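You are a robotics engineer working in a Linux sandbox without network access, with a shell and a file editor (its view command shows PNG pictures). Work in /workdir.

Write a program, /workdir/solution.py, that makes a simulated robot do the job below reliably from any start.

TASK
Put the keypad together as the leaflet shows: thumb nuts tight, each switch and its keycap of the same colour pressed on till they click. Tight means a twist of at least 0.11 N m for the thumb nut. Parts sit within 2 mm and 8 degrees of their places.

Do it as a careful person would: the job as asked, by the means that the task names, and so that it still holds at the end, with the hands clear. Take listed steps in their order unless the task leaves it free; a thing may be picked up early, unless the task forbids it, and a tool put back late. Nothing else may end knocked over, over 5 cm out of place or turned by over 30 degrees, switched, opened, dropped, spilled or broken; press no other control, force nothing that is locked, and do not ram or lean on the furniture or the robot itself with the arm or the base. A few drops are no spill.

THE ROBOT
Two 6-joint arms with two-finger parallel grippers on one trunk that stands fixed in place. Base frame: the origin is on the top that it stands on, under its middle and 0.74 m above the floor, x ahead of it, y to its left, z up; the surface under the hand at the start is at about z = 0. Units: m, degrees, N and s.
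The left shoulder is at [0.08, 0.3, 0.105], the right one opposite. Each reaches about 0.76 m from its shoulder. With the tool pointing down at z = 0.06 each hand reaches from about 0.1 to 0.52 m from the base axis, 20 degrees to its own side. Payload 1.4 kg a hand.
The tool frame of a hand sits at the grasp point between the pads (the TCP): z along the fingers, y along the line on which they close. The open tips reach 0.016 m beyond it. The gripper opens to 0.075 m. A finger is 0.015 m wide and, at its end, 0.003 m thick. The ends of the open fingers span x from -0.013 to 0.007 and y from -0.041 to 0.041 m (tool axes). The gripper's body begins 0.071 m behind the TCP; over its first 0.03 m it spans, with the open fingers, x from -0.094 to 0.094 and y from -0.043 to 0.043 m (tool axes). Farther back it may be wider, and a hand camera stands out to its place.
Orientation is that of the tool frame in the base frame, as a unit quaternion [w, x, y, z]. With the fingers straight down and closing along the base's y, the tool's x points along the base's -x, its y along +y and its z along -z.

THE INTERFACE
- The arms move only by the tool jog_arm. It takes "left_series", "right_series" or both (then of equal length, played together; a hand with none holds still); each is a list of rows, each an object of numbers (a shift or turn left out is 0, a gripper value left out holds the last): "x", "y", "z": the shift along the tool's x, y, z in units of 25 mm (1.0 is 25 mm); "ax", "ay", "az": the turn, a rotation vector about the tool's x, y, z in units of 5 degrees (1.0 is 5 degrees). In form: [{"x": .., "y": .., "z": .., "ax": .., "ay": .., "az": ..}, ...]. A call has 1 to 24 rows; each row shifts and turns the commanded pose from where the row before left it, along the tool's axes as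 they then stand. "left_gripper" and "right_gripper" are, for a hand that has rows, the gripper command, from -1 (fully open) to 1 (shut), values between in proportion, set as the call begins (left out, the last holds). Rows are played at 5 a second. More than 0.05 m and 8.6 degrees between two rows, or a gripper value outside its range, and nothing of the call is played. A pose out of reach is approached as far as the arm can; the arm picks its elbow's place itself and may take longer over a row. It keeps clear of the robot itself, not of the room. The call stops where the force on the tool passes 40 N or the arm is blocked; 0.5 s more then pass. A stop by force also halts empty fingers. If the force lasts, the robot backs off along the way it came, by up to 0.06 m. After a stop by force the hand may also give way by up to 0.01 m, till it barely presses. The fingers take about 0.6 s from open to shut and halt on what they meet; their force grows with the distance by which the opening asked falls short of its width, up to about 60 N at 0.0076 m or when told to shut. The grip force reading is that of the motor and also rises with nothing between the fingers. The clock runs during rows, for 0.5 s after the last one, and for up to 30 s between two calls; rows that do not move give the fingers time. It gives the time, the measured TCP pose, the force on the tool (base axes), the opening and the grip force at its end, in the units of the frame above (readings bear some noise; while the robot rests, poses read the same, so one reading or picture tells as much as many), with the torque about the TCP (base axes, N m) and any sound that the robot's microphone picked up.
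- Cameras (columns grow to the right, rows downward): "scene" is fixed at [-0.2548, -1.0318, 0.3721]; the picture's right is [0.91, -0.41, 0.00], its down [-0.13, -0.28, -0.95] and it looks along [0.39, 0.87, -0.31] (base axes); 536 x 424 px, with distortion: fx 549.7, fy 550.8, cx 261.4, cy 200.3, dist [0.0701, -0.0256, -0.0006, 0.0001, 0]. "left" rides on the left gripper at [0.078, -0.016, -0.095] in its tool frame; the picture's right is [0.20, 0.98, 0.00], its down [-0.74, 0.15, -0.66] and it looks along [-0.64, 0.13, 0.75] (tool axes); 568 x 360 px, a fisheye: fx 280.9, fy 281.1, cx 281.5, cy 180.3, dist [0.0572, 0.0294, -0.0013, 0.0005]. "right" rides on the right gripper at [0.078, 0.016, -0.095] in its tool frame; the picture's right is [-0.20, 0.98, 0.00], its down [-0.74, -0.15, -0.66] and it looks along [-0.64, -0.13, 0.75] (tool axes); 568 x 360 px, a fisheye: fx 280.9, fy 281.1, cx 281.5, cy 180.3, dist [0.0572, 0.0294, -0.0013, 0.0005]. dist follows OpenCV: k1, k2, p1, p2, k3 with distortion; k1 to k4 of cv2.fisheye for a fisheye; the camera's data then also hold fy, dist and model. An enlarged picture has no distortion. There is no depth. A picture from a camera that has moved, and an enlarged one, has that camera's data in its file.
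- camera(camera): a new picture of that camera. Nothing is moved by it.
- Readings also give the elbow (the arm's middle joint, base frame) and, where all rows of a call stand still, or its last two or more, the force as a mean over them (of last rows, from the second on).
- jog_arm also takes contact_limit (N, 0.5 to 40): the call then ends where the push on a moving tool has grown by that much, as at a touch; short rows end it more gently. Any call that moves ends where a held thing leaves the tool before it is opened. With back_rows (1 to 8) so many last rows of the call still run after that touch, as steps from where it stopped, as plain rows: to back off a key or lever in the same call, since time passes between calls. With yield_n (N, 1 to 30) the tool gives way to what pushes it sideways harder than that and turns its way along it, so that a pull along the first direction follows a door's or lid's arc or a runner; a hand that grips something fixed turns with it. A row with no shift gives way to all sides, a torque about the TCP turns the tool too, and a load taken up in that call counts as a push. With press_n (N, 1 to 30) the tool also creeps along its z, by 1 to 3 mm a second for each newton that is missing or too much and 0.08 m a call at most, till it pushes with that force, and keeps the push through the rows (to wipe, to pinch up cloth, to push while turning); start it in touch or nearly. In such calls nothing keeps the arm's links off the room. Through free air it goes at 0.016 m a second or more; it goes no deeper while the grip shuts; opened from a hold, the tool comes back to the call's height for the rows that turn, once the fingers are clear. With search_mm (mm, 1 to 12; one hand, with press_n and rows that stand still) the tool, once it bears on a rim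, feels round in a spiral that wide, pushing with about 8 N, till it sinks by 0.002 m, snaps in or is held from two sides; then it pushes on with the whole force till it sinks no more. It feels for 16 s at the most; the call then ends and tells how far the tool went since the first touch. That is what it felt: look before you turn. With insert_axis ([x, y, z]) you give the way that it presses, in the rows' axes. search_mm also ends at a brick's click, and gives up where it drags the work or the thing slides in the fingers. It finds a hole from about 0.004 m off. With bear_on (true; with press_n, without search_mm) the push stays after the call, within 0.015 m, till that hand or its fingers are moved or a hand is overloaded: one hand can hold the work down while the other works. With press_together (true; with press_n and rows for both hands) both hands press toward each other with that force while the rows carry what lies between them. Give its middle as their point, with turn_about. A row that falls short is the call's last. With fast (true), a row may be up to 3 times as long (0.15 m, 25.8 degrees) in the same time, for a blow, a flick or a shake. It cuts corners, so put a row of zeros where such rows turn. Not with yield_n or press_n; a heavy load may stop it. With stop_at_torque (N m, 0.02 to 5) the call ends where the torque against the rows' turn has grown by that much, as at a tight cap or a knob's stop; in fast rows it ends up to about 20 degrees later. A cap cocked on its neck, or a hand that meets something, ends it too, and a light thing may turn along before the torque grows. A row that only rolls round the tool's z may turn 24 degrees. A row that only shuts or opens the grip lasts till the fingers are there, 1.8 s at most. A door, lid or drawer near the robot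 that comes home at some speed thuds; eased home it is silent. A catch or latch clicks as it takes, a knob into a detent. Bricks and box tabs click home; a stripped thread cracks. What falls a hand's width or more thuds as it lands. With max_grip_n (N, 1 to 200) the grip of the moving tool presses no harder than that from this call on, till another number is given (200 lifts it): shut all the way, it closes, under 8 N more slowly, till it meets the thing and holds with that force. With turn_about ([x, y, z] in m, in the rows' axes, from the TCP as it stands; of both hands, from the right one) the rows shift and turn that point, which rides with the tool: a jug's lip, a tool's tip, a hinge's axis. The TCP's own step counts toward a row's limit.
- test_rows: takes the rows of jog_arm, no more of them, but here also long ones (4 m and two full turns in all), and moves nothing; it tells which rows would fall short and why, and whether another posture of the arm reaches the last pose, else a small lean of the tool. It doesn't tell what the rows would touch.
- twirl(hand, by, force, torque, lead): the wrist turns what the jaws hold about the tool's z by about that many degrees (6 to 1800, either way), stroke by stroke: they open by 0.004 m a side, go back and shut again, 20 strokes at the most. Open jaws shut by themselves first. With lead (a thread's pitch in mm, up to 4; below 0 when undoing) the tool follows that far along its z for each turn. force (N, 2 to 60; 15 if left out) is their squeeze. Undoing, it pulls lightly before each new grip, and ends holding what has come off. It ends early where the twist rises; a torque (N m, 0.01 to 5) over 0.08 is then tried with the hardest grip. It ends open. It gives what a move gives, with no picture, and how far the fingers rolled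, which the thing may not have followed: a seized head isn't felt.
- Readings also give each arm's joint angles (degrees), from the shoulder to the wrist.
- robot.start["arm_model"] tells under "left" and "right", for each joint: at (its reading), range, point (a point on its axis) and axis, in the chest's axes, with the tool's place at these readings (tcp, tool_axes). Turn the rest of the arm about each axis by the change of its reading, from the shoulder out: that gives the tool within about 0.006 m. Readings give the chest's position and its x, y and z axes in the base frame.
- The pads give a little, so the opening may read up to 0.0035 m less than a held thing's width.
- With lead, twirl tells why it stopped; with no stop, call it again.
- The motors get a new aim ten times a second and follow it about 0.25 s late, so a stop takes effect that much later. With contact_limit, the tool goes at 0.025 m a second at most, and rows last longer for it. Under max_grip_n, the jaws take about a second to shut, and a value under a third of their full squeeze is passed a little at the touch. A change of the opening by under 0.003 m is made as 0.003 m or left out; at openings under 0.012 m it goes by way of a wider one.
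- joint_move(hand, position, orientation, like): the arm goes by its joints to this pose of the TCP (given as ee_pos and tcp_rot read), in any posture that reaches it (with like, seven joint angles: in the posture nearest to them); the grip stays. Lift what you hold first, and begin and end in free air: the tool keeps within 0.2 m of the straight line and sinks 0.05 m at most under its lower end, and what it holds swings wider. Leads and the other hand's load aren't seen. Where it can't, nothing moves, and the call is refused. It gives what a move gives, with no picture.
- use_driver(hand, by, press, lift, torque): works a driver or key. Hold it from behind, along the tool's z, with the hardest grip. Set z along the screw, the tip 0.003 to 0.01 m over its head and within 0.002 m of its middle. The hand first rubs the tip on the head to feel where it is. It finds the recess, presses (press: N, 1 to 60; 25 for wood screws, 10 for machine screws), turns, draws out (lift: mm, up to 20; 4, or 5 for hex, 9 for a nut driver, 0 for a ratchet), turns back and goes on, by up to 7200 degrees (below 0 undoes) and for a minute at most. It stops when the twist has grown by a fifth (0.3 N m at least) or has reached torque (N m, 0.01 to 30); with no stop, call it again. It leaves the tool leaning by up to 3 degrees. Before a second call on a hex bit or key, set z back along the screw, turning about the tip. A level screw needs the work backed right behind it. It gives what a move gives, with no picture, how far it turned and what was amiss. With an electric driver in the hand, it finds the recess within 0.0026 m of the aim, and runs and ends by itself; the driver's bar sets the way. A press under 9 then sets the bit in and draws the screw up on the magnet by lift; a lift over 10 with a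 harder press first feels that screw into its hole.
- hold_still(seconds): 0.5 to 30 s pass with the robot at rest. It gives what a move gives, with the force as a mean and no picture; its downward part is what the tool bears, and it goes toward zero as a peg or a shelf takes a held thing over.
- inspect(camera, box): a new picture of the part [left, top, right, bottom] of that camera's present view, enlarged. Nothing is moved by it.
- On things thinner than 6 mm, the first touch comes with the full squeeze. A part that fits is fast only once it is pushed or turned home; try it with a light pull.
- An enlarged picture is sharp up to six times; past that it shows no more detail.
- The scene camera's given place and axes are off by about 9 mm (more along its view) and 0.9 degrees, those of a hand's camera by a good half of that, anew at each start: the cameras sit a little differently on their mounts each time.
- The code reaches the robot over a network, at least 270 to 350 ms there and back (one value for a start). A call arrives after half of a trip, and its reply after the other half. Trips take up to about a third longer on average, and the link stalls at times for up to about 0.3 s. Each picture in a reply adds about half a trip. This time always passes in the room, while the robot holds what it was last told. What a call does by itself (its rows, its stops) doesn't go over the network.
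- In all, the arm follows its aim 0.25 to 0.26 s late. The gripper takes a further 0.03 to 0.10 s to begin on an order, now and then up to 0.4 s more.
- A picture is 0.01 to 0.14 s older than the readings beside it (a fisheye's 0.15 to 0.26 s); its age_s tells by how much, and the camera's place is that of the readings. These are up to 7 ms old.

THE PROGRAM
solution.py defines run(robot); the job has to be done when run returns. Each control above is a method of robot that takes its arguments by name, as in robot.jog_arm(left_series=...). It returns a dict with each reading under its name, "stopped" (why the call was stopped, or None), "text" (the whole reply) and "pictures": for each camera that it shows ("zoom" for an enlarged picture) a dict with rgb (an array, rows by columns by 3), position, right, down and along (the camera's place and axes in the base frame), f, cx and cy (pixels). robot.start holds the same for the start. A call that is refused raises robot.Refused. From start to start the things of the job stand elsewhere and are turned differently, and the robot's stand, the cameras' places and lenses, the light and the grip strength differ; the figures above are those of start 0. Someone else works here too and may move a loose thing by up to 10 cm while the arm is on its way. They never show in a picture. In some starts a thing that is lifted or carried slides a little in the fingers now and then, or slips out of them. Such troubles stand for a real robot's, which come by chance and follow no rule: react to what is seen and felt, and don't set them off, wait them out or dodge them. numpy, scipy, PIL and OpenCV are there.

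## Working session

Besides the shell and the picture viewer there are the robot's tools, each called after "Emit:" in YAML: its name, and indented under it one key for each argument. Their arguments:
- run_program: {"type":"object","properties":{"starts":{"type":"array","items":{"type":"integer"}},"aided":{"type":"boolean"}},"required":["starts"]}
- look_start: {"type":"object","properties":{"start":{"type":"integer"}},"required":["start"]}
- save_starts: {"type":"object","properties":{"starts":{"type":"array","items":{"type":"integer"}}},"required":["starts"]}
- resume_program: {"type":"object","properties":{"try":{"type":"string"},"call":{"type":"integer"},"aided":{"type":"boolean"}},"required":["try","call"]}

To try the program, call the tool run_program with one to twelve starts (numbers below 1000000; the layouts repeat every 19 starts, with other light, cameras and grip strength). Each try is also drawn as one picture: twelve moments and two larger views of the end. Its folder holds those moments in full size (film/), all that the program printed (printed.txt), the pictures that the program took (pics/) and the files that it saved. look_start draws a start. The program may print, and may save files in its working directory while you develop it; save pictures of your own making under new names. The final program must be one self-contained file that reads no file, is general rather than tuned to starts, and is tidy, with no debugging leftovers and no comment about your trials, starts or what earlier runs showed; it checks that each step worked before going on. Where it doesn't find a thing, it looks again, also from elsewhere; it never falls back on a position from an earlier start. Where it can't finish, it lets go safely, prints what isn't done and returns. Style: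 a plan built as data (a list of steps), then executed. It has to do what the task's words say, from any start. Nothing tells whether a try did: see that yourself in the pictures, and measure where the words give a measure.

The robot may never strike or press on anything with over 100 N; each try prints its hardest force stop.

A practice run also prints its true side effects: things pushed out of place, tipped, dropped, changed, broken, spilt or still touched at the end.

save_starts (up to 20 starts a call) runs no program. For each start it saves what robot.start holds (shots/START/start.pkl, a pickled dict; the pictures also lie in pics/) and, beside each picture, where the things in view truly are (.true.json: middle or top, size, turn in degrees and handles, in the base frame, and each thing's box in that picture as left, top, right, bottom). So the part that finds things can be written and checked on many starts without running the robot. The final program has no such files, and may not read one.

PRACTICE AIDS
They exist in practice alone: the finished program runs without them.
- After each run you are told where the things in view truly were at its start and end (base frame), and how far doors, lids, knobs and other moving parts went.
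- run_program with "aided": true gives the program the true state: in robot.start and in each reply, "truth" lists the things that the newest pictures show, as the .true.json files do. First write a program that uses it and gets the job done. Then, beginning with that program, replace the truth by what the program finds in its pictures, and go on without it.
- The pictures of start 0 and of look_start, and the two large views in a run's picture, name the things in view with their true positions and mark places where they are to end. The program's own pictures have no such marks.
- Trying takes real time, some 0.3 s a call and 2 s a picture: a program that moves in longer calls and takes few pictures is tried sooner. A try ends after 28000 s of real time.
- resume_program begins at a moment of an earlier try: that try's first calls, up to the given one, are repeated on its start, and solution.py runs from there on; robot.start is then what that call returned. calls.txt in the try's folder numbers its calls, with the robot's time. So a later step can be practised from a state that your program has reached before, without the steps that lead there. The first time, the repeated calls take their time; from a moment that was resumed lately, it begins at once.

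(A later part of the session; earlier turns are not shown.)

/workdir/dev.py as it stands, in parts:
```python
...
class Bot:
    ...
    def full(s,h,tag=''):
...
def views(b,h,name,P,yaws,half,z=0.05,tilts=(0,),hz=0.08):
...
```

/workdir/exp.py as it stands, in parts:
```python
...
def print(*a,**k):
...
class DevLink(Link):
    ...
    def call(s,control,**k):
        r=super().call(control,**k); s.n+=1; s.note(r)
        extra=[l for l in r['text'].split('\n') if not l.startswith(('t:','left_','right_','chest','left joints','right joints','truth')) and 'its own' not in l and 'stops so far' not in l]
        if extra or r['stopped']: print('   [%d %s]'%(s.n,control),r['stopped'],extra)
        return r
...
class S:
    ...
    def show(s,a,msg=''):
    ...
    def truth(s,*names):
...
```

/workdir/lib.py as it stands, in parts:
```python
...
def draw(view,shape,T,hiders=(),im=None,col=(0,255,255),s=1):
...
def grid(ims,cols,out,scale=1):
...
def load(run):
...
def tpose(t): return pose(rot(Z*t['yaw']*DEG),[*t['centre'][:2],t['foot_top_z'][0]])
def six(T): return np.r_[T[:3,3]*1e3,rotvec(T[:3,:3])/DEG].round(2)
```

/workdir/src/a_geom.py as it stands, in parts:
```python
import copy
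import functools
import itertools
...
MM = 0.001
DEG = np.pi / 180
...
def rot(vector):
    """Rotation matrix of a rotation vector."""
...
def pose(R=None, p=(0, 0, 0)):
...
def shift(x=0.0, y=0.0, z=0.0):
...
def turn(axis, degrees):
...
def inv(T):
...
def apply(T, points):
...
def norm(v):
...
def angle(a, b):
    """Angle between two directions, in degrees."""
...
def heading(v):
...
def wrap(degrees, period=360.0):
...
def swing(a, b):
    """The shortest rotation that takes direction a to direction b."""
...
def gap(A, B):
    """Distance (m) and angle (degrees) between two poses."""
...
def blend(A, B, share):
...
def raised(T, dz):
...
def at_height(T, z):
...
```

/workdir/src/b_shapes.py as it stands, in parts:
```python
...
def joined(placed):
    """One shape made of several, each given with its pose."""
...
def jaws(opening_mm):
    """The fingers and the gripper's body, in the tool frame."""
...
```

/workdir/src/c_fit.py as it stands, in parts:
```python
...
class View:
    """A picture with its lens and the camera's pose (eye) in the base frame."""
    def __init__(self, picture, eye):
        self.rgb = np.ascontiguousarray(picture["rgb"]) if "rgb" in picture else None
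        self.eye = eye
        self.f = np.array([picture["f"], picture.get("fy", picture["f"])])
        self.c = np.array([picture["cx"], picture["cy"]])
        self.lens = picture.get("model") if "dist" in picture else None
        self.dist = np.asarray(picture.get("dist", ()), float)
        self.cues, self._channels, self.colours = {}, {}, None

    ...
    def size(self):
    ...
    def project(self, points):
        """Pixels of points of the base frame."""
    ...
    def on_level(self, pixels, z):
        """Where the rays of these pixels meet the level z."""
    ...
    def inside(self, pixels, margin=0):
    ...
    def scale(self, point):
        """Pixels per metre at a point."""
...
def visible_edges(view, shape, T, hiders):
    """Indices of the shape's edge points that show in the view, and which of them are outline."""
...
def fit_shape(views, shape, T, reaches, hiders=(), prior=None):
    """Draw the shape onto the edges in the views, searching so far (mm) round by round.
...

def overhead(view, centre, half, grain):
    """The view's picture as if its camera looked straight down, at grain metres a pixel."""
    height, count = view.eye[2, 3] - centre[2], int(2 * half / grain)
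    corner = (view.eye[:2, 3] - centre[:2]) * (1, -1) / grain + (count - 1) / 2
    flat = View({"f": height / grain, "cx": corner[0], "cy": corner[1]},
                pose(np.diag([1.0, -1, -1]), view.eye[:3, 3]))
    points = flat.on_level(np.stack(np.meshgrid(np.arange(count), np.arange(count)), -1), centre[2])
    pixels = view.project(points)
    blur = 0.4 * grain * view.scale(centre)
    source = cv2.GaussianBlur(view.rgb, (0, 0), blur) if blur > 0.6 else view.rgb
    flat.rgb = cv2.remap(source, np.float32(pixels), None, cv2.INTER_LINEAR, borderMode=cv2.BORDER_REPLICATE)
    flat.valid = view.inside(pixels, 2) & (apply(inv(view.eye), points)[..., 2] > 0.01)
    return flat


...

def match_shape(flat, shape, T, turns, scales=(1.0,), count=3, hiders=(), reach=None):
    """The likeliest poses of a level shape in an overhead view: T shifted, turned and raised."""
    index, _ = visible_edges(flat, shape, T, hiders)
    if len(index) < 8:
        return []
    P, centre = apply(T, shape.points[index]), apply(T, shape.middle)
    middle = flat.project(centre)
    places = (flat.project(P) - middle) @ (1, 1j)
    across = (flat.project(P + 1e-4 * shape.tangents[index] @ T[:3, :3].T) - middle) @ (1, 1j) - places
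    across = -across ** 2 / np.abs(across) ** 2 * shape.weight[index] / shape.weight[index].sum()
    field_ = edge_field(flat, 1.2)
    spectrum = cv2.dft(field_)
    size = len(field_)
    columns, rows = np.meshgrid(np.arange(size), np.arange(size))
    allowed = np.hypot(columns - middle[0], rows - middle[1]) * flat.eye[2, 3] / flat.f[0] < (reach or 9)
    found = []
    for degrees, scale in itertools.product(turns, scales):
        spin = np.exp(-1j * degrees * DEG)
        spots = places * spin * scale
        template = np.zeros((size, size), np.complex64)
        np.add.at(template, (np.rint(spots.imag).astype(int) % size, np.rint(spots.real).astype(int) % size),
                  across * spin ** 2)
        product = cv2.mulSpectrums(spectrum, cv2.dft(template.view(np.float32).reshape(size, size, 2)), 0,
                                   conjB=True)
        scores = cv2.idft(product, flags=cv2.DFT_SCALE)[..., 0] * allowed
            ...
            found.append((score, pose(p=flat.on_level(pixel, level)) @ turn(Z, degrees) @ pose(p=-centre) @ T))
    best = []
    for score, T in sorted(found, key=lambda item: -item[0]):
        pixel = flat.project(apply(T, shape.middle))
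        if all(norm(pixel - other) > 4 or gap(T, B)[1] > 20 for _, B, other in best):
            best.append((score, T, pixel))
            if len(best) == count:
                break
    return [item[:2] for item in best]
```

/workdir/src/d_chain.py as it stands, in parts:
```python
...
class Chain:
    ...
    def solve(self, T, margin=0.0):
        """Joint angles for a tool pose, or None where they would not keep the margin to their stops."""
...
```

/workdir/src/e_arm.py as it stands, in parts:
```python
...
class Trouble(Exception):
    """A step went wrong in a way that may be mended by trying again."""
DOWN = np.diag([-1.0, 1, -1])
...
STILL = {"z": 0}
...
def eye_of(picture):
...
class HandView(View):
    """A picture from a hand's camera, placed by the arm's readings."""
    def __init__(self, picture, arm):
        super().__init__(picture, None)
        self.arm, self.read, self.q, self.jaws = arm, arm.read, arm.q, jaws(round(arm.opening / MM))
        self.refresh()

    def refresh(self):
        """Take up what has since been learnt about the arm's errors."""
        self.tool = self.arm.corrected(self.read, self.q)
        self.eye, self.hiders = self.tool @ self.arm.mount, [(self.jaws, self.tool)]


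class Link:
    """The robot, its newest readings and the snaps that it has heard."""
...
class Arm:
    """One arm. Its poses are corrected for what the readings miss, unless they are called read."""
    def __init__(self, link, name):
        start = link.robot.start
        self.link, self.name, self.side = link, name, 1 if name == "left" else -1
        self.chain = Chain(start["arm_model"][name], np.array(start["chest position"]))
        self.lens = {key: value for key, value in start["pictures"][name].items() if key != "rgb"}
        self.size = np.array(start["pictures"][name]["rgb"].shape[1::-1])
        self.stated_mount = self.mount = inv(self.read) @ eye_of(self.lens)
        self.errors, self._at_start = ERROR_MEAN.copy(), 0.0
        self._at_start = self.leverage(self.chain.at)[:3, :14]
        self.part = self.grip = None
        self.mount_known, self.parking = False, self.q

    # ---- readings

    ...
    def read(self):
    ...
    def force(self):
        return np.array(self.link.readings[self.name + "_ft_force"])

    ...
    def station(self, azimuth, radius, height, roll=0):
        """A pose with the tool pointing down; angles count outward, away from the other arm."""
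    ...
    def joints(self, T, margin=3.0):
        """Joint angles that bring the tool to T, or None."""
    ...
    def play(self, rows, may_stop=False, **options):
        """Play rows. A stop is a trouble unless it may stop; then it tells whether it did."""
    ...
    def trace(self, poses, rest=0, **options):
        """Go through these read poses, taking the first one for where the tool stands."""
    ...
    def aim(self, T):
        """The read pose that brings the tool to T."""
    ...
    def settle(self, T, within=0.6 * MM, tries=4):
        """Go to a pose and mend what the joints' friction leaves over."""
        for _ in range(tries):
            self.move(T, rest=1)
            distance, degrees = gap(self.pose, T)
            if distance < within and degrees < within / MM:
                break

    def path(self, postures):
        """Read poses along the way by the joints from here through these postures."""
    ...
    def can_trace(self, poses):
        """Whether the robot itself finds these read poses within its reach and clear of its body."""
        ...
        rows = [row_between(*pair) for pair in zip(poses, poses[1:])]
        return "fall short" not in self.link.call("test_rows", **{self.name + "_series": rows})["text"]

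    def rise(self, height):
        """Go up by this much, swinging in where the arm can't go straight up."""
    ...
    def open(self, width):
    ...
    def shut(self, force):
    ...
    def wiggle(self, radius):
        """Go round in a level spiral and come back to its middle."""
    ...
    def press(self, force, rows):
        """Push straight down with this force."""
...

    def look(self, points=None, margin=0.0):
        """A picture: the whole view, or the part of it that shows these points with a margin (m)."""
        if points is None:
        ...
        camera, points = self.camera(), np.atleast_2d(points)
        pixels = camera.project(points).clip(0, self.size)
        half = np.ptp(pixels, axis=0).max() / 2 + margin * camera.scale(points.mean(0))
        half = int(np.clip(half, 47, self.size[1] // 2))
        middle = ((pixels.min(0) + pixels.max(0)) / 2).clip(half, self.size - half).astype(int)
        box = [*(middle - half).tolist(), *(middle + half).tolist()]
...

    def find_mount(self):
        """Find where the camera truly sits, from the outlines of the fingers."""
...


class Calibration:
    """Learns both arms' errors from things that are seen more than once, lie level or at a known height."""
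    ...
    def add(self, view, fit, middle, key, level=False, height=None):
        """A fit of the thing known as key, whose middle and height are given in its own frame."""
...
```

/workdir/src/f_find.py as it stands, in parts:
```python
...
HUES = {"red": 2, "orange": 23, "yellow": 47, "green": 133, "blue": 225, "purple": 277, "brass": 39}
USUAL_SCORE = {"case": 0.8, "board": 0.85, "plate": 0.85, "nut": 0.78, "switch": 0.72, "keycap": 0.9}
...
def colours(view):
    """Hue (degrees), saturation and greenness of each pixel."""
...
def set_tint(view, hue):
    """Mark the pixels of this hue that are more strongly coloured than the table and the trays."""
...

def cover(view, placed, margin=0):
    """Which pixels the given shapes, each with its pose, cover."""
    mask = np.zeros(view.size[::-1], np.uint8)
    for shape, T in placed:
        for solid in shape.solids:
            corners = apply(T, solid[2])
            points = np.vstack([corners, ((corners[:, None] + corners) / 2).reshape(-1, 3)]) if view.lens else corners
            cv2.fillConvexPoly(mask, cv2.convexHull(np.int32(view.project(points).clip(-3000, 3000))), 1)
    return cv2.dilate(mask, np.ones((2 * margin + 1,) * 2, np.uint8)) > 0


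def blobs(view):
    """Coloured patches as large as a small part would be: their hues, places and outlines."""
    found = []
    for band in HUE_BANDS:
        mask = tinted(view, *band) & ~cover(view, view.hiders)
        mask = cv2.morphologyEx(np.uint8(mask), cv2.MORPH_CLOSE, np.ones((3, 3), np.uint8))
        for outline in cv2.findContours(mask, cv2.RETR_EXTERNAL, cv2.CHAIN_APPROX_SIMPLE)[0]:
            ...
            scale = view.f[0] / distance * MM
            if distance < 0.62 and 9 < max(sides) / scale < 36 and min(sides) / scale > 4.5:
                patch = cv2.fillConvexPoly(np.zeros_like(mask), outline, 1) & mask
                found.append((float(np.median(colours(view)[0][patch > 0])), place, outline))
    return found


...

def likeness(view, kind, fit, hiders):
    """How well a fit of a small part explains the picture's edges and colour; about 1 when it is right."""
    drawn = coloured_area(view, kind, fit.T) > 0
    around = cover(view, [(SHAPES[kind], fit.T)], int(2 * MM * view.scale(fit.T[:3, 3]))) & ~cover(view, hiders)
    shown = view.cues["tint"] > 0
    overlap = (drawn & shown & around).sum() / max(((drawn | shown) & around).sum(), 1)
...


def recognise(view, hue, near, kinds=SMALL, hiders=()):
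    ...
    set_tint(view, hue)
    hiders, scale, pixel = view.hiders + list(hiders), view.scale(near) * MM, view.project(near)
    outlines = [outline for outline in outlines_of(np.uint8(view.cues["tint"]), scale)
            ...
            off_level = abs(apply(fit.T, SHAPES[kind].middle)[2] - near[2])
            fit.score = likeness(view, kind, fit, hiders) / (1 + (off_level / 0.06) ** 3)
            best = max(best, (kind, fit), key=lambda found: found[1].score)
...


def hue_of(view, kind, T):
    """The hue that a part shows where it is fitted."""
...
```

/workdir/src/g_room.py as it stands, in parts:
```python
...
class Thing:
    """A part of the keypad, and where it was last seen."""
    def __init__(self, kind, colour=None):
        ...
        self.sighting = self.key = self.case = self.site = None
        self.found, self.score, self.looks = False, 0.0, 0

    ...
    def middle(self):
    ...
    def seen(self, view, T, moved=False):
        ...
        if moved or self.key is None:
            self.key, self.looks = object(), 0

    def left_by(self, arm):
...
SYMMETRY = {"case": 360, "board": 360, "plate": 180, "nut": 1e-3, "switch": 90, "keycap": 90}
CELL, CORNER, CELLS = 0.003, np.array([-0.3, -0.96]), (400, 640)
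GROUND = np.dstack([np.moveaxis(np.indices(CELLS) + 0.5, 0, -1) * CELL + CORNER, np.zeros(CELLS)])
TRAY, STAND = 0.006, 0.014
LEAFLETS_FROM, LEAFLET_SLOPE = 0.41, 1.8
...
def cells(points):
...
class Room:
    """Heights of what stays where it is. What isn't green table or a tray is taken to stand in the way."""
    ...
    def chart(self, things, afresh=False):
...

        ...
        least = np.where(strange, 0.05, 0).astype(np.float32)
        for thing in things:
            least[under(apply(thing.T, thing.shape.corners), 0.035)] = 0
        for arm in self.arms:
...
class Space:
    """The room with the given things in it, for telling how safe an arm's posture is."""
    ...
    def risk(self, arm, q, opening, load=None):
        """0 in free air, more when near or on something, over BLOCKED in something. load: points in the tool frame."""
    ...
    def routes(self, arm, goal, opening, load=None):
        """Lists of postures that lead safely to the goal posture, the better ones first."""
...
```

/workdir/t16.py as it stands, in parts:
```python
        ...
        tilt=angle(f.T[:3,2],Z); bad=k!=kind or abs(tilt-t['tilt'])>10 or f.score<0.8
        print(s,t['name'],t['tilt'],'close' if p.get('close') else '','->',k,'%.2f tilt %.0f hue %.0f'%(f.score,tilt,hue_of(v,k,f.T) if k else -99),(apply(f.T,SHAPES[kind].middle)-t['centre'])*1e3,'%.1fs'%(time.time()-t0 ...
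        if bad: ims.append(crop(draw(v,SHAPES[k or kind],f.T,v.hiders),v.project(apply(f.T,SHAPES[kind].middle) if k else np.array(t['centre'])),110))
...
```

```bash
cd /workdir; cat >> src/f_find.py <<'E'


def best_fit(view, shape, starts, reaches, hiders, spreads=None):
    """The best of the fits from several poses; with spreads, each is held near the pose it began at."""
    fits = [fit_shape([view], shape, T, reaches, hiders, spreads and (T, *spreads)) for T in starts]
    return max(fits, key=lambda fit: fit.score * min(1.0, fit.seen / 30), default=Fit(np.eye(4)))


def match_long(view, shape, T, reach, turns):
    """Rough poses of a long, level thing whose middle is within reach of where it is at T."""
    flat = overhead(view, apply(T, shape.middle), reach + 0.11, max(1.25 * MM, reach / 90))
    return [M for _, M in match_shape(flat, shape, T, turns, (0.9, 1.0, 1.1), 3, reach=reach)]
E
cat > t17.py <<'E'
from lib import *
NAME={'case':'keypad case','board':'circuit board','plate':'switch plate'}
for s in map(int,sys.argv[1:]):
    L=load(f'runs/008_start{s}'); tr={}
    for p in L[1]:
        for t in p.get('truth') or []: tr[t['name']]=t
    for i,p in enumerate(L[1]):
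        if p['tag']!='survey': continue
        v=View(p,eye_of(p)); v.hiders=[(jaws(round(p['width']/MM)),pose(p['tcp'][1],p['tcp'][0]))]; out=f'{s} {i:2d} '; t0=time.time()
        for kind in LARGE:
            sh=SHAPES[kind]; t=tr[NAME[kind]]; G=tpose(t); vis=len(visible_edges(v,sh,G,v.hiders)[0])/len(visible_edges(View({'rgb':np.zeros((4000,4000,3),np.uint8),'f':200,'cx':2000,'cy':2000},v.eye),sh,G,())[0].tolist()+[0])
            c=v.on_level(v.size*(0.5,0.5),0 if kind=='case' else 0.014)
            f=best_fit(v,sh,match_long(v,sh,pose(p=c),0.24,range(0,180,5)),(6,4,2.5),v.hiders,((0.03,)*3,(5,5,10)))
            d=norm((f.T[:3,3]-G[:3,3])[:2])/MM
            out+=f'| {kind} vis {vis:.1f} d{norm(G[:3,3]-v.eye[:3,3]):.2f} s {f.score:.2f} n{f.seen:3.0f} {"OK " if d<50 else "   "}{d:3.0f} '
        print(out,'%.1fs'%(time.time()-t0))
E
python t17.py 2 4 15 2>&1 | cut -c1-170
```

```text
2  6 | case vis 0.0 d0.64 s 0.11 n 81    614 | board vis 1.0 d0.55 s 0.28 n 10    351 | plate vis 0.0 d0.85 s 0.00 n  0    862  0.6s
2  8 | case vis 0.5 d0.30 s 0.00 n  0    442 | board vis 0.0 d0.52 s 0.57 n565    673 | plate vis 0.0 d0.28 s 0.00 n  0    550  0.6s
2 15 | case vis 0.8 d0.59 s 0.52 n609    287 | board vis 0.8 d0.45 s 0.68 n511 OK  12 | plate vis 0.0 d0.82 s 0.29 n687    559  0.7s
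2 18 | case vis 1.0 d0.37 s 0.61 n800 OK  12 | board vis 1.0 d0.61 s 0.89 n 76    356 | plate vis 0.4 d0.23 s 0.64 n379 OK  27  0.7s
2 23 | case vis 1.0 d0.50 s 0.08 n 90    300 | board vis 0.3 d0.33 s 0.76 n102 OK  22 | plate vis 0.9 d0.73 s 0.16 n603    532  0.7s
2 26 | case vis 0.0 d0.50 s 0.39 n473    258 | board vis 0.0 d0.76 s 0.90 n 79    469 | plate vis 0.3 d0.30 s 0.91 n156 OK  10  0.7s
2 29 | case vis 0.4 d0.39 s 0.36 n 60     87 | board vis 0.7 d0.25 s 0.00 n  0    316 | plate vis 0.0 d0.60 s 0.00 n  0    198  0.7s
2 33 | case vis 1.0 d0.63 s 0.31 n689    266 | board vis 1.0 d0.90 s 0.61 n211    694 | plate vis 1.0 d0.42 s 0.81 n680 OK  16  0.8s
2 34 | case vis 1.0 d0.28 s 0.79 n766 OK   4 | board vis 0.0 d0.28 s 0.69 n643    464 | plate vis 1.0 d0.45 s 0.68 n594 OK  16  0.7s
2 39 | case vis 0.2 d0.71 s 0.29 n930    820 | board vis 0.0 d0.99 s 0.55 n643    1111 | plate vis 1.0 d0.52 s 0.41 n669    538  0.8s
2 40 | case vis 0.0 d0.26 s 0.00 n  0    522 | board vis 0.0 d0.39 s 0.00 n  0    653 | plate vis 0.1 d0.37 s 0.00 n  0    461  0.6s
2 44 | case vis 0.0 d0.75 s 0.39 n 79    746 | board vis 0.0 d1.02 s 0.94 n116    1032 | plate vis 0.4 d0.59 s 0.96 n 73    558  0.7s
4  6 | case vis 0.7 d0.64 s 0.31 n 68    485 | board vis 0.7 d0.59 s 0.00 n  0    272 | plate vis 0.0 d0.79 s 0.00 n  0    702  0.7s
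4 10 | case vis 0.0 d0.44 s 0.39 n912    683 | board vis 0.0 d0.64 s 0.58 n643    864 | plate vis 0.0 d0.33 s 0.56 n 15    485  0.8s
4 15 | case vis 1.0 d0.55 s 0.33 n265    279 | board vis 0.0 d0.47 s 0.00 n  0 OK  15 | plate vis 1.0 d0.72 s 0.00 n  0    465  0.7s
4 17 | case vis 1.0 d0.50 s 0.25 n926    199 | board vis 1.0 d0.72 s 0.30 n643    491 | plate vis 1.0 d0.33 s 0.67 n182    220  0.8s
4 21 | case vis 0.2 d0.43 s 0.40 n778    241 | board vis 1.0 d0.34 s 0.66 n617 OK  12 | plate vis 0.1 d0.61 s 0.00 n  0    187  0.7s
4 27 | case vis 0.0 d0.64 s 0.39 n539    256 | board vis 0.0 d0.86 s 0.66 n209    597 | plate vis 0.1 d0.44 s 0.25 n 34    111  0.7s
4 29 | case vis 0.8 d0.31 s 0.85 n729 OK   5 | board vis 0.0 d0.29 s 0.51 n616    244 | plate vis 0.0 d0.47 s 0.00 n  0    108  0.7s
4 33 | case vis 0.0 d0.78 s 0.47 n107    536 | board vis 0.1 d1.01 s 0.59 n188    795 | plate vis 0.1 d0.58 s 0.95 n137    316  0.8s
4 34 | case vis 0.2 d0.27 s 0.35 n925    253 | board vis 0.0 d0.37 s 0.52 n643    431 | plate vis 1.0 d0.35 s 0.00 n  0    331  0.7s
4 38 | case vis 0.3 d0.88 s 0.47 n109    730 | board vis 0.0 d1.11 s 0.55 n599    1096 | plate vis 1.0 d0.69 s 0.38 n650    651  0.8s
4 41 | case vis 0.0 d0.35 s 0.24 n861    595 | board vis 0.0 d0.51 s 0.00 n  0    886 | plate vis 0.0 d0.34 s 0.18 n598    606  0.7s
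4 42 | case vis 0.0 d0.92 s 0.00 n  0    918 | board vis 0.0 d1.14 s 0.75 n 25    1146 | plate vis 0.0 d0.76 s 0.97 n 38    717  0.7s
15  6 | case vis 0.0 d0.55 s 0.41 n 67    522 | board vis 1.0 d0.52 s 0.86 n 62    294 | plate vis 0.0 d0.87 s 0.22 n537    859  0.7s
15 10 | case vis 0.3 d0.36 s 0.30 n132 OK  37 | board vis 0.9 d0.48 s 0.50 n383    338 | plate vis 0.0 d0.27 s 0.66 n 15    431  0.7s
15 16 | case vis 0.4 d0.52 s 0.51 n480    344 | board vis 0.4 d0.42 s 0.58 n489 OK  33 | plate vis 1.0 d0.80 s 0.26 n  1    581  0.8s
15 19 | case vis 0.7 d0.48 s 0.38 n729    396 | board vis 0.1 d0.59 s 0.52 n586    446 | plate vis 0.8 d0.25 s 0.86 n507 OK  10  0.8s
15 21 | case vis 1.0 d0.46 s 0.32 n815    387 | board vis 0.7 d0.30 s 0.00 n  0    172 | plate vis 0.0 d0.67 s 0.00 n  0    259  0.7s
15 25 | case vis 1.0 d0.60 s 0.29 n744    416 | board vis 0.0 d0.74 s 0.46 n617    574 | plate vis 0.1 d0.34 s 0.44 n 64 OK  27  0.7s
15 27 | case vis 1.0 d0.37 s 0.62 n930 OK  41 | board vis 0.2 d0.25 s 0.00 n  0    392 | plate vis 1.0 d0.52 s 0.00 n  0    192  0.7s
15 30 | case vis 0.0 d0.67 s 0.41 n874    400 | board vis 1.0 d0.87 s 0.48 n643    552 | plate vis 0.9 d0.47 s 0.63 n240    266  0.8s
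15 31 | case vis 0.9 d0.29 s 0.80 n809 OK  20 | board vis 0.0 d0.31 s 0.47 n617    346 | plate vis 0.6 d0.42 s 0.00 n  0    440  0.7s
15 34 | case vis 0.0 d0.69 s 0.34 n921    921 | board vis 0.0 d0.94 s 0.55 n643    1023 | plate vis 1.0 d0.57 s 0.38 n675    593  0.8s
15 35 | case vis 0.8 d0.26 s 0.76 n512 OK  22 | board vis 0.0 d0.40 s 0.58 n643    652 | plate vis 0.0 d0.42 s 0.17 n622    643  0.8s
15 37 | case vis 0.0 d0.67 s 0.23 n220    775 | board vis 0.0 d0.95 s 0.00 n  0    984 | plate vis 0.2 d0.63 s 0.41 n 53    549  0.7s
```

```bash
cd /workdir; cat > t18.py <<'E'
from lib import *
ims=[]
for s,idx in ((4,(17,34,21)),(15,(21,27,16)),(2,(18,29,34)),(5,None),(12,None)):
    L=load(f'runs/008_start{s}')
    if idx is None: idx=[i for i,p in enumerate(L[1]) if p['tag']=='survey'][3:9:2]
    for i in idx:
        p=L[1][i]; v=View(p,eye_of(p)); c=v.on_level(v.size*(0.5,0.5),0.014)
        fl=overhead(v,c,0.35,0.0024); im=np.uint8(255*(fl.rgb[:,:,::-1]/255.)**0.7)*fl.valid[...,None]; ims.append(im)
grid(ims,5,'v/a.png')
E
python t18.py
```

```text
(no output)
```

View /workdir/v/a.png

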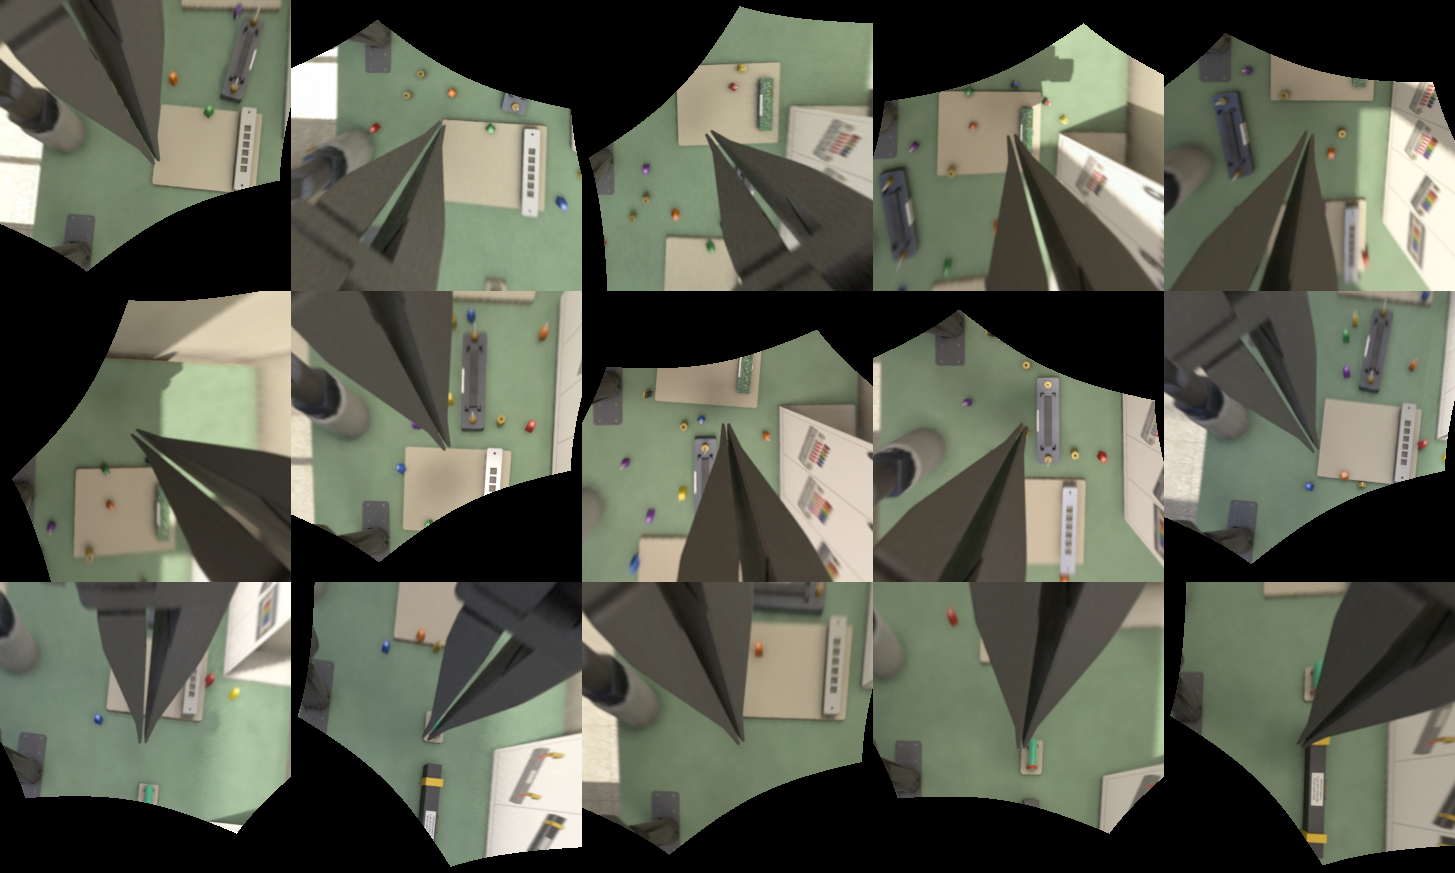

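```bash
cd /workdir; python - <<'E'
import re
s=open('src/c_fit.py').read()
s=s.replace('''    flat.valid = view.inside(pixels, 2) & (apply(inv(view.eye), points)[..., 2] > 0.01)
''','''    clear = np.uint8(~cover(view, view.hiders, 3))
    flat.valid = (cv2.remap(clear, np.float32(pixels), None, cv2.INTER_NEAREST) > 0) & view.inside(pixels, 3)
''')
s=s.replace('''def overhead(view, centre, half, grain):''','''def cover(view, placed, margin=0):
    """Which pixels the given shapes, each with its pose, cover."""
    mask = np.zeros(view.size[::-1], np.uint8)
    for shape, T in placed:
        for solid in shape.solids:
            corners = apply(T, solid[2])
            points = np.vstack([corners, ((corners[:, None] + corners) / 2).reshape(-1, 3)]) if view.lens else corners
            cv2.fillConvexPoly(mask, cv2.convexHull(np.int32(view.project(points).clip(-3000, 3000))), 1)
    return cv2.dilate(mask, np.ones((2 * margin + 1,) * 2, np.uint8)) > 0


def overhead(view, centre, half, grain):''')
s=s.replace('''def match_shape(flat, shape, T, turns, scales=(1.0,), count=3, hiders=(), reach=None):
    """The likeliest poses of a level shape in an overhead view: T shifted, turned and raised."""
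    index, _ = visible_edges(flat, shape, T, hiders)
    if len(index) < 8:
        return []
''','''def match_shape(flat, shape, T, turns, allowed, count=4):
    """The likeliest poses of a level shape in an overhead view, with its middle on an allowed pixel."""
    index, _ = visible_edges(flat, shape, T, ())
''')
s=s.replace('''    columns, rows = np.meshgrid(np.arange(size), np.arange(size))
    allowed = np.hypot(columns - middle[0], rows - middle[1]) * flat.eye[2, 3] / flat.f[0] < (reach or 9)
''','')
s=s.replace("itertools.product(turns, scales)","itertools.product(turns, (0.88, 0.94, 1.0, 1.06, 1.13))")
s=s.replace("    return [item[:2] for item in best]","    return [T for score, T, _ in best if score > 0]")
open('src/c_fit.py','w').write(s)
s=open('src/f_find.py').read()
a=s.index('def cover('); b=s.index('def blobs(')
s=s[:a]+s[b:]
s=s[:s.index('def match_long')]+'''def match_long(view, kind, shape, T, reach, turns):
    """Rough poses of a long, level thing whose middle is within reach of where it is at T."""
    grain = max(1.25 * MM, reach / 100)
    flat = overhead(view, apply(T, shape.middle), reach + 0.09, grain)
    green = cv2.blur(np.float32(colours(flat)[2] > 0.25), (int(0.02 / grain),) * 2)
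    away = np.linalg.norm(np.indices(green.shape) - len(green) / 2, axis=0) * grain
    return match_shape(flat, shape, T, turns, (away < reach) & (green > 0.4 if kind == "board" else green < 0.6))
'''
open('src/f_find.py','w').write(s)
s=open('t17.py').read()
s=s.replace("match_long(v,sh,pose(p=c),0.24","match_long(v,kind,sh,pose(p=c),0.26").replace("        print(out,","        if 'vis 1' in out or 'vis 0.9' in out or 'vis 0.8' in out: print(out,")
open('t17.py','w').write(s)
E
python t17.py 2 4 15 2>&1 | cut -c1-170
```

```text
2  6 | case vis 0.0 d0.64 s 0.27 n923    349 | board vis 1.0 d0.55 s 0.44 n643    238 | plate vis 0.0 d0.85 s 0.31 n685    616  1.3s
2 15 | case vis 0.8 d0.59 s 0.47 n675    278 | board vis 0.8 d0.45 s 0.69 n495 OK  37 | plate vis 0.0 d0.82 s 0.29 n687    558  1.2s
2 18 | case vis 1.0 d0.37 s 0.61 n799 OK  12 | board vis 1.0 d0.61 s 0.40 n617    593 | plate vis 0.4 d0.23 s 0.92 n290 OK  10  1.2s
2 23 | case vis 1.0 d0.50 s 0.43 n919 OK  48 | board vis 0.3 d0.33 s 0.40 n643    242 | plate vis 0.9 d0.73 s 0.32 n692    595  1.2s
2 33 | case vis 1.0 d0.63 s 0.31 n881    314 | board vis 1.0 d0.90 s 0.50 n617    630 | plate vis 1.0 d0.42 s 0.81 n679 OK  16  1.2s
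2 34 | case vis 1.0 d0.28 s 0.79 n766 OK   4 | board vis 0.0 d0.28 s 0.30 n591    359 | plate vis 1.0 d0.45 s 0.84 n593 OK  18  1.2s
2 39 | case vis 0.2 d0.71 s 0.37 n925    840 | board vis 0.0 d0.99 s 0.54 n643    1145 | plate vis 1.0 d0.52 s 0.44 n670    581  1.2s
4 15 | case vis 1.0 d0.55 s 0.47 n912 OK  41 | board vis 0.0 d0.47 s 0.55 n643    206 | plate vis 1.0 d0.72 s 0.55 n663    299  1.3s
4 17 | case vis 1.0 d0.50 s 0.39 n904    242 | board vis 1.0 d0.72 s 0.23 n474    600 | plate vis 1.0 d0.33 s 0.85 n664 OK  27  1.3s
4 21 | case vis 0.2 d0.43 s 0.42 n609    194 | board vis 1.0 d0.34 s 0.66 n617 OK  12 | plate vis 0.1 d0.61 s 0.40 n683    506  1.2s
4 29 | case vis 0.8 d0.31 s 0.85 n727 OK   5 | board vis 0.0 d0.29 s 0.37 n568    130 | plate vis 0.0 d0.47 s 0.44 n661    216  1.3s
4 34 | case vis 0.2 d0.27 s 0.46 n923    225 | board vis 0.0 d0.37 s 0.38 n643    479 | plate vis 1.0 d0.35 s 0.85 n685 OK  12  1.3s
4 38 | case vis 0.3 d0.88 s 0.45 n598    829 | board vis 0.0 d1.11 s 0.55 n591    1094 | plate vis 1.0 d0.69 s 0.49 n477    601  1.2s
15  6 | case vis 0.0 d0.55 s 0.29 n640    561 | board vis 1.0 d0.52 s 0.37 n643     74 | plate vis 0.0 d0.87 s 0.33 n680    863  1.2s
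15 10 | case vis 0.3 d0.36 s 0.31 n876    310 | board vis 0.9 d0.48 s 0.38 n617    170 | plate vis 0.0 d0.27 s 0.41 n668    630  1.3s
15 16 | case vis 0.4 d0.52 s 0.34 n731    625 | board vis 0.4 d0.42 s 0.55 n585     78 | plate vis 1.0 d0.80 s 0.25 n676    516  1.3s
15 19 | case vis 0.7 d0.48 s 0.38 n729    396 | board vis 0.1 d0.59 s 0.31 n643    172 | plate vis 0.8 d0.25 s 0.86 n507 OK  10  1.2s
15 21 | case vis 1.0 d0.46 s 0.25 n927    497 | board vis 0.7 d0.30 s 0.44 n643    162 | plate vis 0.0 d0.67 s 0.23 n684    472  1.3s
15 25 | case vis 1.0 d0.60 s 0.30 n746    417 | board vis 0.0 d0.74 s 0.15 n614    649 | plate vis 0.1 d0.34 s 0.36 n452    261  1.3s
15 27 | case vis 1.0 d0.37 s 0.79 n929 OK  17 | board vis 0.2 d0.25 s 0.46 n643    379 | plate vis 1.0 d0.52 s 0.69 n676 OK  25  1.3s
15 30 | case vis 0.0 d0.67 s 0.41 n906    386 | board vis 1.0 d0.87 s 0.30 n537    838 | plate vis 0.9 d0.47 s 0.72 n662     67  1.3s
15 31 | case vis 0.9 d0.29 s 0.80 n807 OK  20 | board vis 0.0 d0.31 s 0.26 n617    341 | plate vis 0.6 d0.42 s 0.33 n685    432  1.3s
15 34 | case vis 0.0 d0.69 s 0.36 n916    916 | board vis 0.0 d0.94 s 0.57 n643    1065 | plate vis 1.0 d0.57 s 0.47 n669    636  1.2s
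15 35 | case vis 0.8 d0.26 s 0.33 n923    324 | board vis 0.0 d0.40 s 0.33 n616    363 | plate vis 0.0 d0.42 s 0.48 n680    786  1.2s
```

```bash
cd /workdir; cat > src/h_plan.py <<'E'


# ---------------------------------------------------------------- choosing grasps and places

@dataclass(frozen=True)
class Handling:
    """How a kind of part is held and seated. Lengths are in mm."""
    width: float            # between the fingers
    tip: float              # height of the finger tips on the part
    squeeze: float          # in N
    seat: float = 0.0       # height of its seat in the case
    hover: float = 0.0      # how far over its seat it is lined up
    rest: float = 0.0       # how far over its seat it stops by itself
    offsets: tuple = (0,)   # where along it the fingers may hold it, the better places first

    @property
    def opening(self):
        return (self.width + 12) * MM


HANDLING = {"case": Handling(53, 3.0, 50),
            "board": Handling(30, -1.2, 40, 15.25, 3.5, 0.0, (30, 18, 45, -18, -30, -45)),
            "plate": Handling(34, -1.0, 40, 18.0, 14.5, 0.0, (30, 18, 45, -18, -30, -45, 76, -76)),
            "nut": Handling(18, 4.0, 30, 22.0, 10.0, 4.4),
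            "switch": Handling(16, 6.2, 30, 17.3, 7.0, 0.8),
            "keycap": Handling(18, 1.5, 40, 28.7, 7.0, 1.0)}
PAD = np.array([1.2, 0, 14]) * MM
TIPS = np.array([(-3.7, 0, 16), (7, 0, 16)]) * MM
LEANS = (-41, 26)
STAND_OFF = 0.045
DETOUR = 30.0


@dataclass(frozen=True)
class Grasp:
    """A way to hold a part: the hand's turn about the part's z, its lean about the closing line, its place along it."""
    kind: str
    yaw: float = 0
    lean: float = 0
    offset: float = 0

    @functools.cached_property
    def T(self):
        T = turn(Z, self.yaw) @ shift(-self.offset * MM) @ pose(DOWN) @ turn(Y, self.lean) @ pose(p=-PAD)
        if abs(self.lean) > 48:
            return raised(T @ shift(z=3 * MM), SHAPES[self.kind].middle[2])
        return raised(T, HANDLING[self.kind].tip * MM - apply(T, TIPS)[:, 2].min())

    def on(self, P):
        """The tool's pose for a part at P, with the finger tips kept off what the part lies on."""
        T, shape = P @ self.T, SHAPES[self.kind]
        tips = apply(T, [tip + side * HANDLING[self.kind].opening / 2 * Y for tip in TIPS for side in (-1, 1)])
        ground = apply(P, shape.corners)[:, 2].min()
        if self.kind == "board" or (self.kind == "plate" and ground > TRAY + 0.004):
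            ground -= 0.003
        return raised(T, max(ground + 0.8 * MM - tips[:, 2].min(), 0))


@functools.lru_cache(None)
def grasps(kind):
    yaws = range(0, 360, 180 if kind in LARGE else 30 if kind == "nut" else 90)
    leans = range(-36, 25, 12) if kind in LARGE else range(-180, 180, 6)
    return [Grasp(kind, *choice) for choice in itertools.product(yaws, leans, HANDLING[kind].offsets)]


def resting(thing):
    """The thing's pose, set level where it is nearly so; a tilted nut gets its y level."""
    R = thing.T[:3, :3]
    if angle(R[:, 2], Z) < (2 if thing.kind in LARGE else 8):
        R = swing(R[:, 2], Z) @ R
    elif thing.kind == "nut":
        R = R @ rot(Z * wrap(heading(R[2]), 180) * DEG)
    return pose(R, thing.middle - R @ thing.shape.middle)


def lean_of(T):
    """How far a tool is leant about its closing line, in degrees; below 0 its camera is lowered."""
    return heading((-T[2, 2], T[2, 0]))


def load_points(shape, grip):
    """Points all over a held part, in the tool frame."""
    low, high = shape.corners.min(0), shape.corners.max(0)
    along = np.linspace(low[0], high[0], 2 + int((high[0] - low[0]) / 0.03))
    return apply(grip, list(itertools.product(along, (low[1], high[1]), (low[2],))) + [(0, 0, high[2])])


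def site_of(step):
    return shift(step.x * MM, 0, HANDLING[step.kind].seat * MM)


class Planner:
    """Chooses which arm takes a part how, how it goes onto its seat and where it is put down on the way."""

    def __init__(self, room, things):
        self.room, self.arms, self.things, self.case = room, room.arms, things, things[0]
        self.margin, self.failed = 0.03, []

    def space(self, without=()):
        without = [*without, *(arm.part for arm in self.arms)]
        return Space(self.room, [thing for thing in self.things if thing.found and thing not in without], self.margin)

    def seating_space(self):
        return self.space([thing for thing in self.things if thing.site is not None])

    @staticmethod
    def arc(space, arm, N):
        """The cost of turning a nut at N, and the hand's first and last turn about it in a stroke."""
        ahead = heading(N[:3, 3] - arm.chain.foot) - heading(N[:3, 0])
        turns = np.arange(110, -111, -10)
        costs = [space.cost(arm, [raised(N @ Grasp("nut", ahead + t).T, 0.007)], 0.03) for t in turns]
        strokes = [(max(costs[k:k + count + 1]) + 0.6 * (17 - count), ahead + turns[k], ahead + turns[k + count])
                   for count in range(7, 18) for k in range(len(turns) - count)]
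        return min(strokes)

    def ending(self, space, arm, step, grip, C):
        """The cost of seating a part that is held so, with the case at C, and its best site there."""
        handling, site, best = HANDLING[step.kind], site_of(step), (np.inf, None)
        if step.kind == "nut":
            if angle(grip[:3, 2], -Z) > 8:
                return best
            cost, first, _ = self.arc(space, arm, C @ site)
            turns = [first - heading(-inv(grip)[:3, 0])] * int(cost < np.inf)
        else:
            cost, turns = 0.0, range(0, 360, SYMMETRY[step.kind])
        for seat in (site @ turn(Z, degrees) for degrees in turns):
            tool = seat @ inv(grip)
            too_deep = site[2, 3] + (handling.tip - 2.5) * MM - apply(tool, TIPS)[:, 2].min()
            across = step.kind == "nut" or abs(tool[1, 1]) > 0.98
            if across and too_deep < 0 and LEANS[0] < lean_of(tool) < LEANS[1] + 3:
                poses = [raised(C @ tool, height * MM) for height in (handling.rest, handling.hover + 12)]
                total = cost + space.cost(arm, poses, handling.opening) + 0.12 * abs(lean_of(tool))
                best = min(best, (total + 20 * tool[0, 0] * site[0, 3], seat), key=lambda option: option[0])
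        return best

    def endings(self, step, C, space=None):
        """A function that tells the cost of seating the step's part for an arm and a grasp."""
        space = space or self.seating_space()

        @functools.lru_cache(None)
        def cost(arm, yaw, lean, offset):
            grip = inv(Grasp(step.kind, yaw, lean, offset).T)
            return self.ending(space, arm, step, grip, C)[0] if lean % 12 == 0 and -40 < lean < 30 else np.inf

        return lambda arm, grasp: cost(arm, grasp.yaw * (step.kind == "board"), grasp.lean, grasp.offset)

    def best_grasp(self, space, P, options, onward, limit=np.inf):
        """The cheapest of these (arm, grasp) options for a part at P, counting what comes after."""
        rated = []
        for arm, grasp in options:
            R = P[:3, :3] @ grasp.T[:3, :3]
            if abs(R[2, 1]) < 0.5 and LEANS[0] < lean_of(R) < LEANS[1]:
                order = HANDLING[grasp.kind].offsets.index(grasp.offset)
                rated.append((0.06 * abs(lean_of(R)) + 12 * abs(R[2, 1]) + 0.6 * order, arm, grasp))
        best = (limit, None, None)
        for cost, arm, grasp in sorted(rated, key=lambda option: option[0]):
            if cost < best[0] and arm.chain.solve(P @ grasp.T, -10) is not None:
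                cost += onward(arm, grasp)
                if cost < best[0]:
                    T = grasp.on(P)
                    cost += space.cost(arm, [T, T @ shift(z=-STAND_OFF)], HANDLING[grasp.kind].opening)
                    cost += 6 * sum(other is arm and np.all(np.less(gap(T, B), (0.015, 15))) for other, B in self.failed)
                    best = min(best, (cost, arm, grasp), key=lambda option: option[0])
        return best

    def choose(self, step, things):
        """The thing to take for a step, and the arm and grasp for it."""
        endings, best = self.endings(step, self.case.T), (np.inf, None, None, None)

        def onward(arm, grasp):
            left_over = max(LEANS[0] - grasp.lean, grasp.lean - LEANS[1], 0)
            return min(endings(arm, grasp), DETOUR * (1 + (step.kind in LARGE)) + 0.6 * left_over)

        for thing in things:
            options = list(itertools.product(self.arms, grasps(thing.kind)))
            cost, arm, grasp = self.best_grasp(self.space([thing]), resting(thing), options, onward, best[0])
            best = (cost, thing, arm, grasp) if arm else best
        return best[1:]

    def free_spots(self, space, arms):
        """Places on the bare table, those first that lie well for these arms."""
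        points = GROUND[::6, ::6][space.clearance[::6, ::6] > 0.022]
        costs = sum((np.linalg.norm(points - arm.chain.foot, axis=1) - 0.28) ** 2 / 0.005 for arm in arms)
        costs += 60 * np.maximum(0.05 - space.clearance[cells(points)], 0) + 20 * np.maximum(0.12 - points[:, 0], 0)
        spots = []
        for point in points[np.argsort(costs)][:400]:
            if all(norm(point - other) > 0.03 for other in spots):
                spots.append(point)
        return spots

    def put_down_pose(self, arm, step):
        """Where the held part is put down: as near upright as the hand allows, and ready for the next grasp."""
        shape, kind, space = arm.part.shape, arm.part.kind, self.space()
        endings = self.endings(step, self.case.T)
        options = [(endings(*option), *option) for option in itertools.product(self.arms, grasps(kind))]
        options = [option[1:] for option in sorted(options, key=lambda option: option[0]) if option[0] < np.inf]
        lean = lean_of(inv(arm.grip))
        hand = pose(inv(arm.grip)[:3, :3])
        best = (np.inf, None)
        for allowed in (np.clip(lean, *np.multiply(LEANS, share)) for share in (0.97, 0.7, 0.3)):
            for spot in self.free_spots(space, {arm, options[0][0] if options else arm})[:5 if kind in SMALL else 40]:
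                for P in (pose(p=spot) @ turn(Z, yaw) for yaw in range(0, 360, 30)):
                    T = P @ hand @ turn(Y, allowed - lean)
                    corners = apply(T @ arm.grip, shape.corners)
                    lowest = min(corners[:, 2].min(), apply(T, TIPS)[:, 2].min() - 0.8 * MM)
                    T = pose(p=(spot - apply(T @ arm.grip, shape.middle)) * (1, 1, 0) - lowest * Z) @ T
                    if space.clearance[cells(apply(T, load_points(shape, arm.grip)))].min() > 0.008:
                        cost = space.cost(arm, [T, raised(T, 0.025)], HANDLING[kind].opening) + 0.2 * abs(allowed - lean)
                        if cost < best[0]:
                            cost += self.best_grasp(space, P, options[:24], endings, 2 * DETOUR)[0]
                            best = min(best, (cost, T), key=lambda option: option[0])
            if best[0] < DETOUR:
                break
        if best[1] is None:
            raise Trouble(f"there is no room to put the {arm.part} down")
        return best[1] @ arm.grip

    def hardship(self, steps, C, limit):
        """The cost of the hardest of these steps with the case at C, or the limit if it isn't under it."""
        space, worst = self.space([self.case]), 0.0
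        for step in steps:
            endings = self.endings(step, C, space)
            if step.kind in LARGE:
                thing = next(thing for thing in self.things if thing.kind == step.kind)
                options = list(itertools.product(self.arms, grasps(step.kind)))
                cost = self.best_grasp(self.space([thing]), resting(thing), options, endings, limit)[0] if thing.found else 0
            else:
                cost = min(endings(arm, Grasp(step.kind, 0, lean)) for arm in self.arms for lean in (0, -12, -24))
            worst = max(worst, cost)
            if worst >= limit:
                return limit
        return worst

    def case_move(self, steps):
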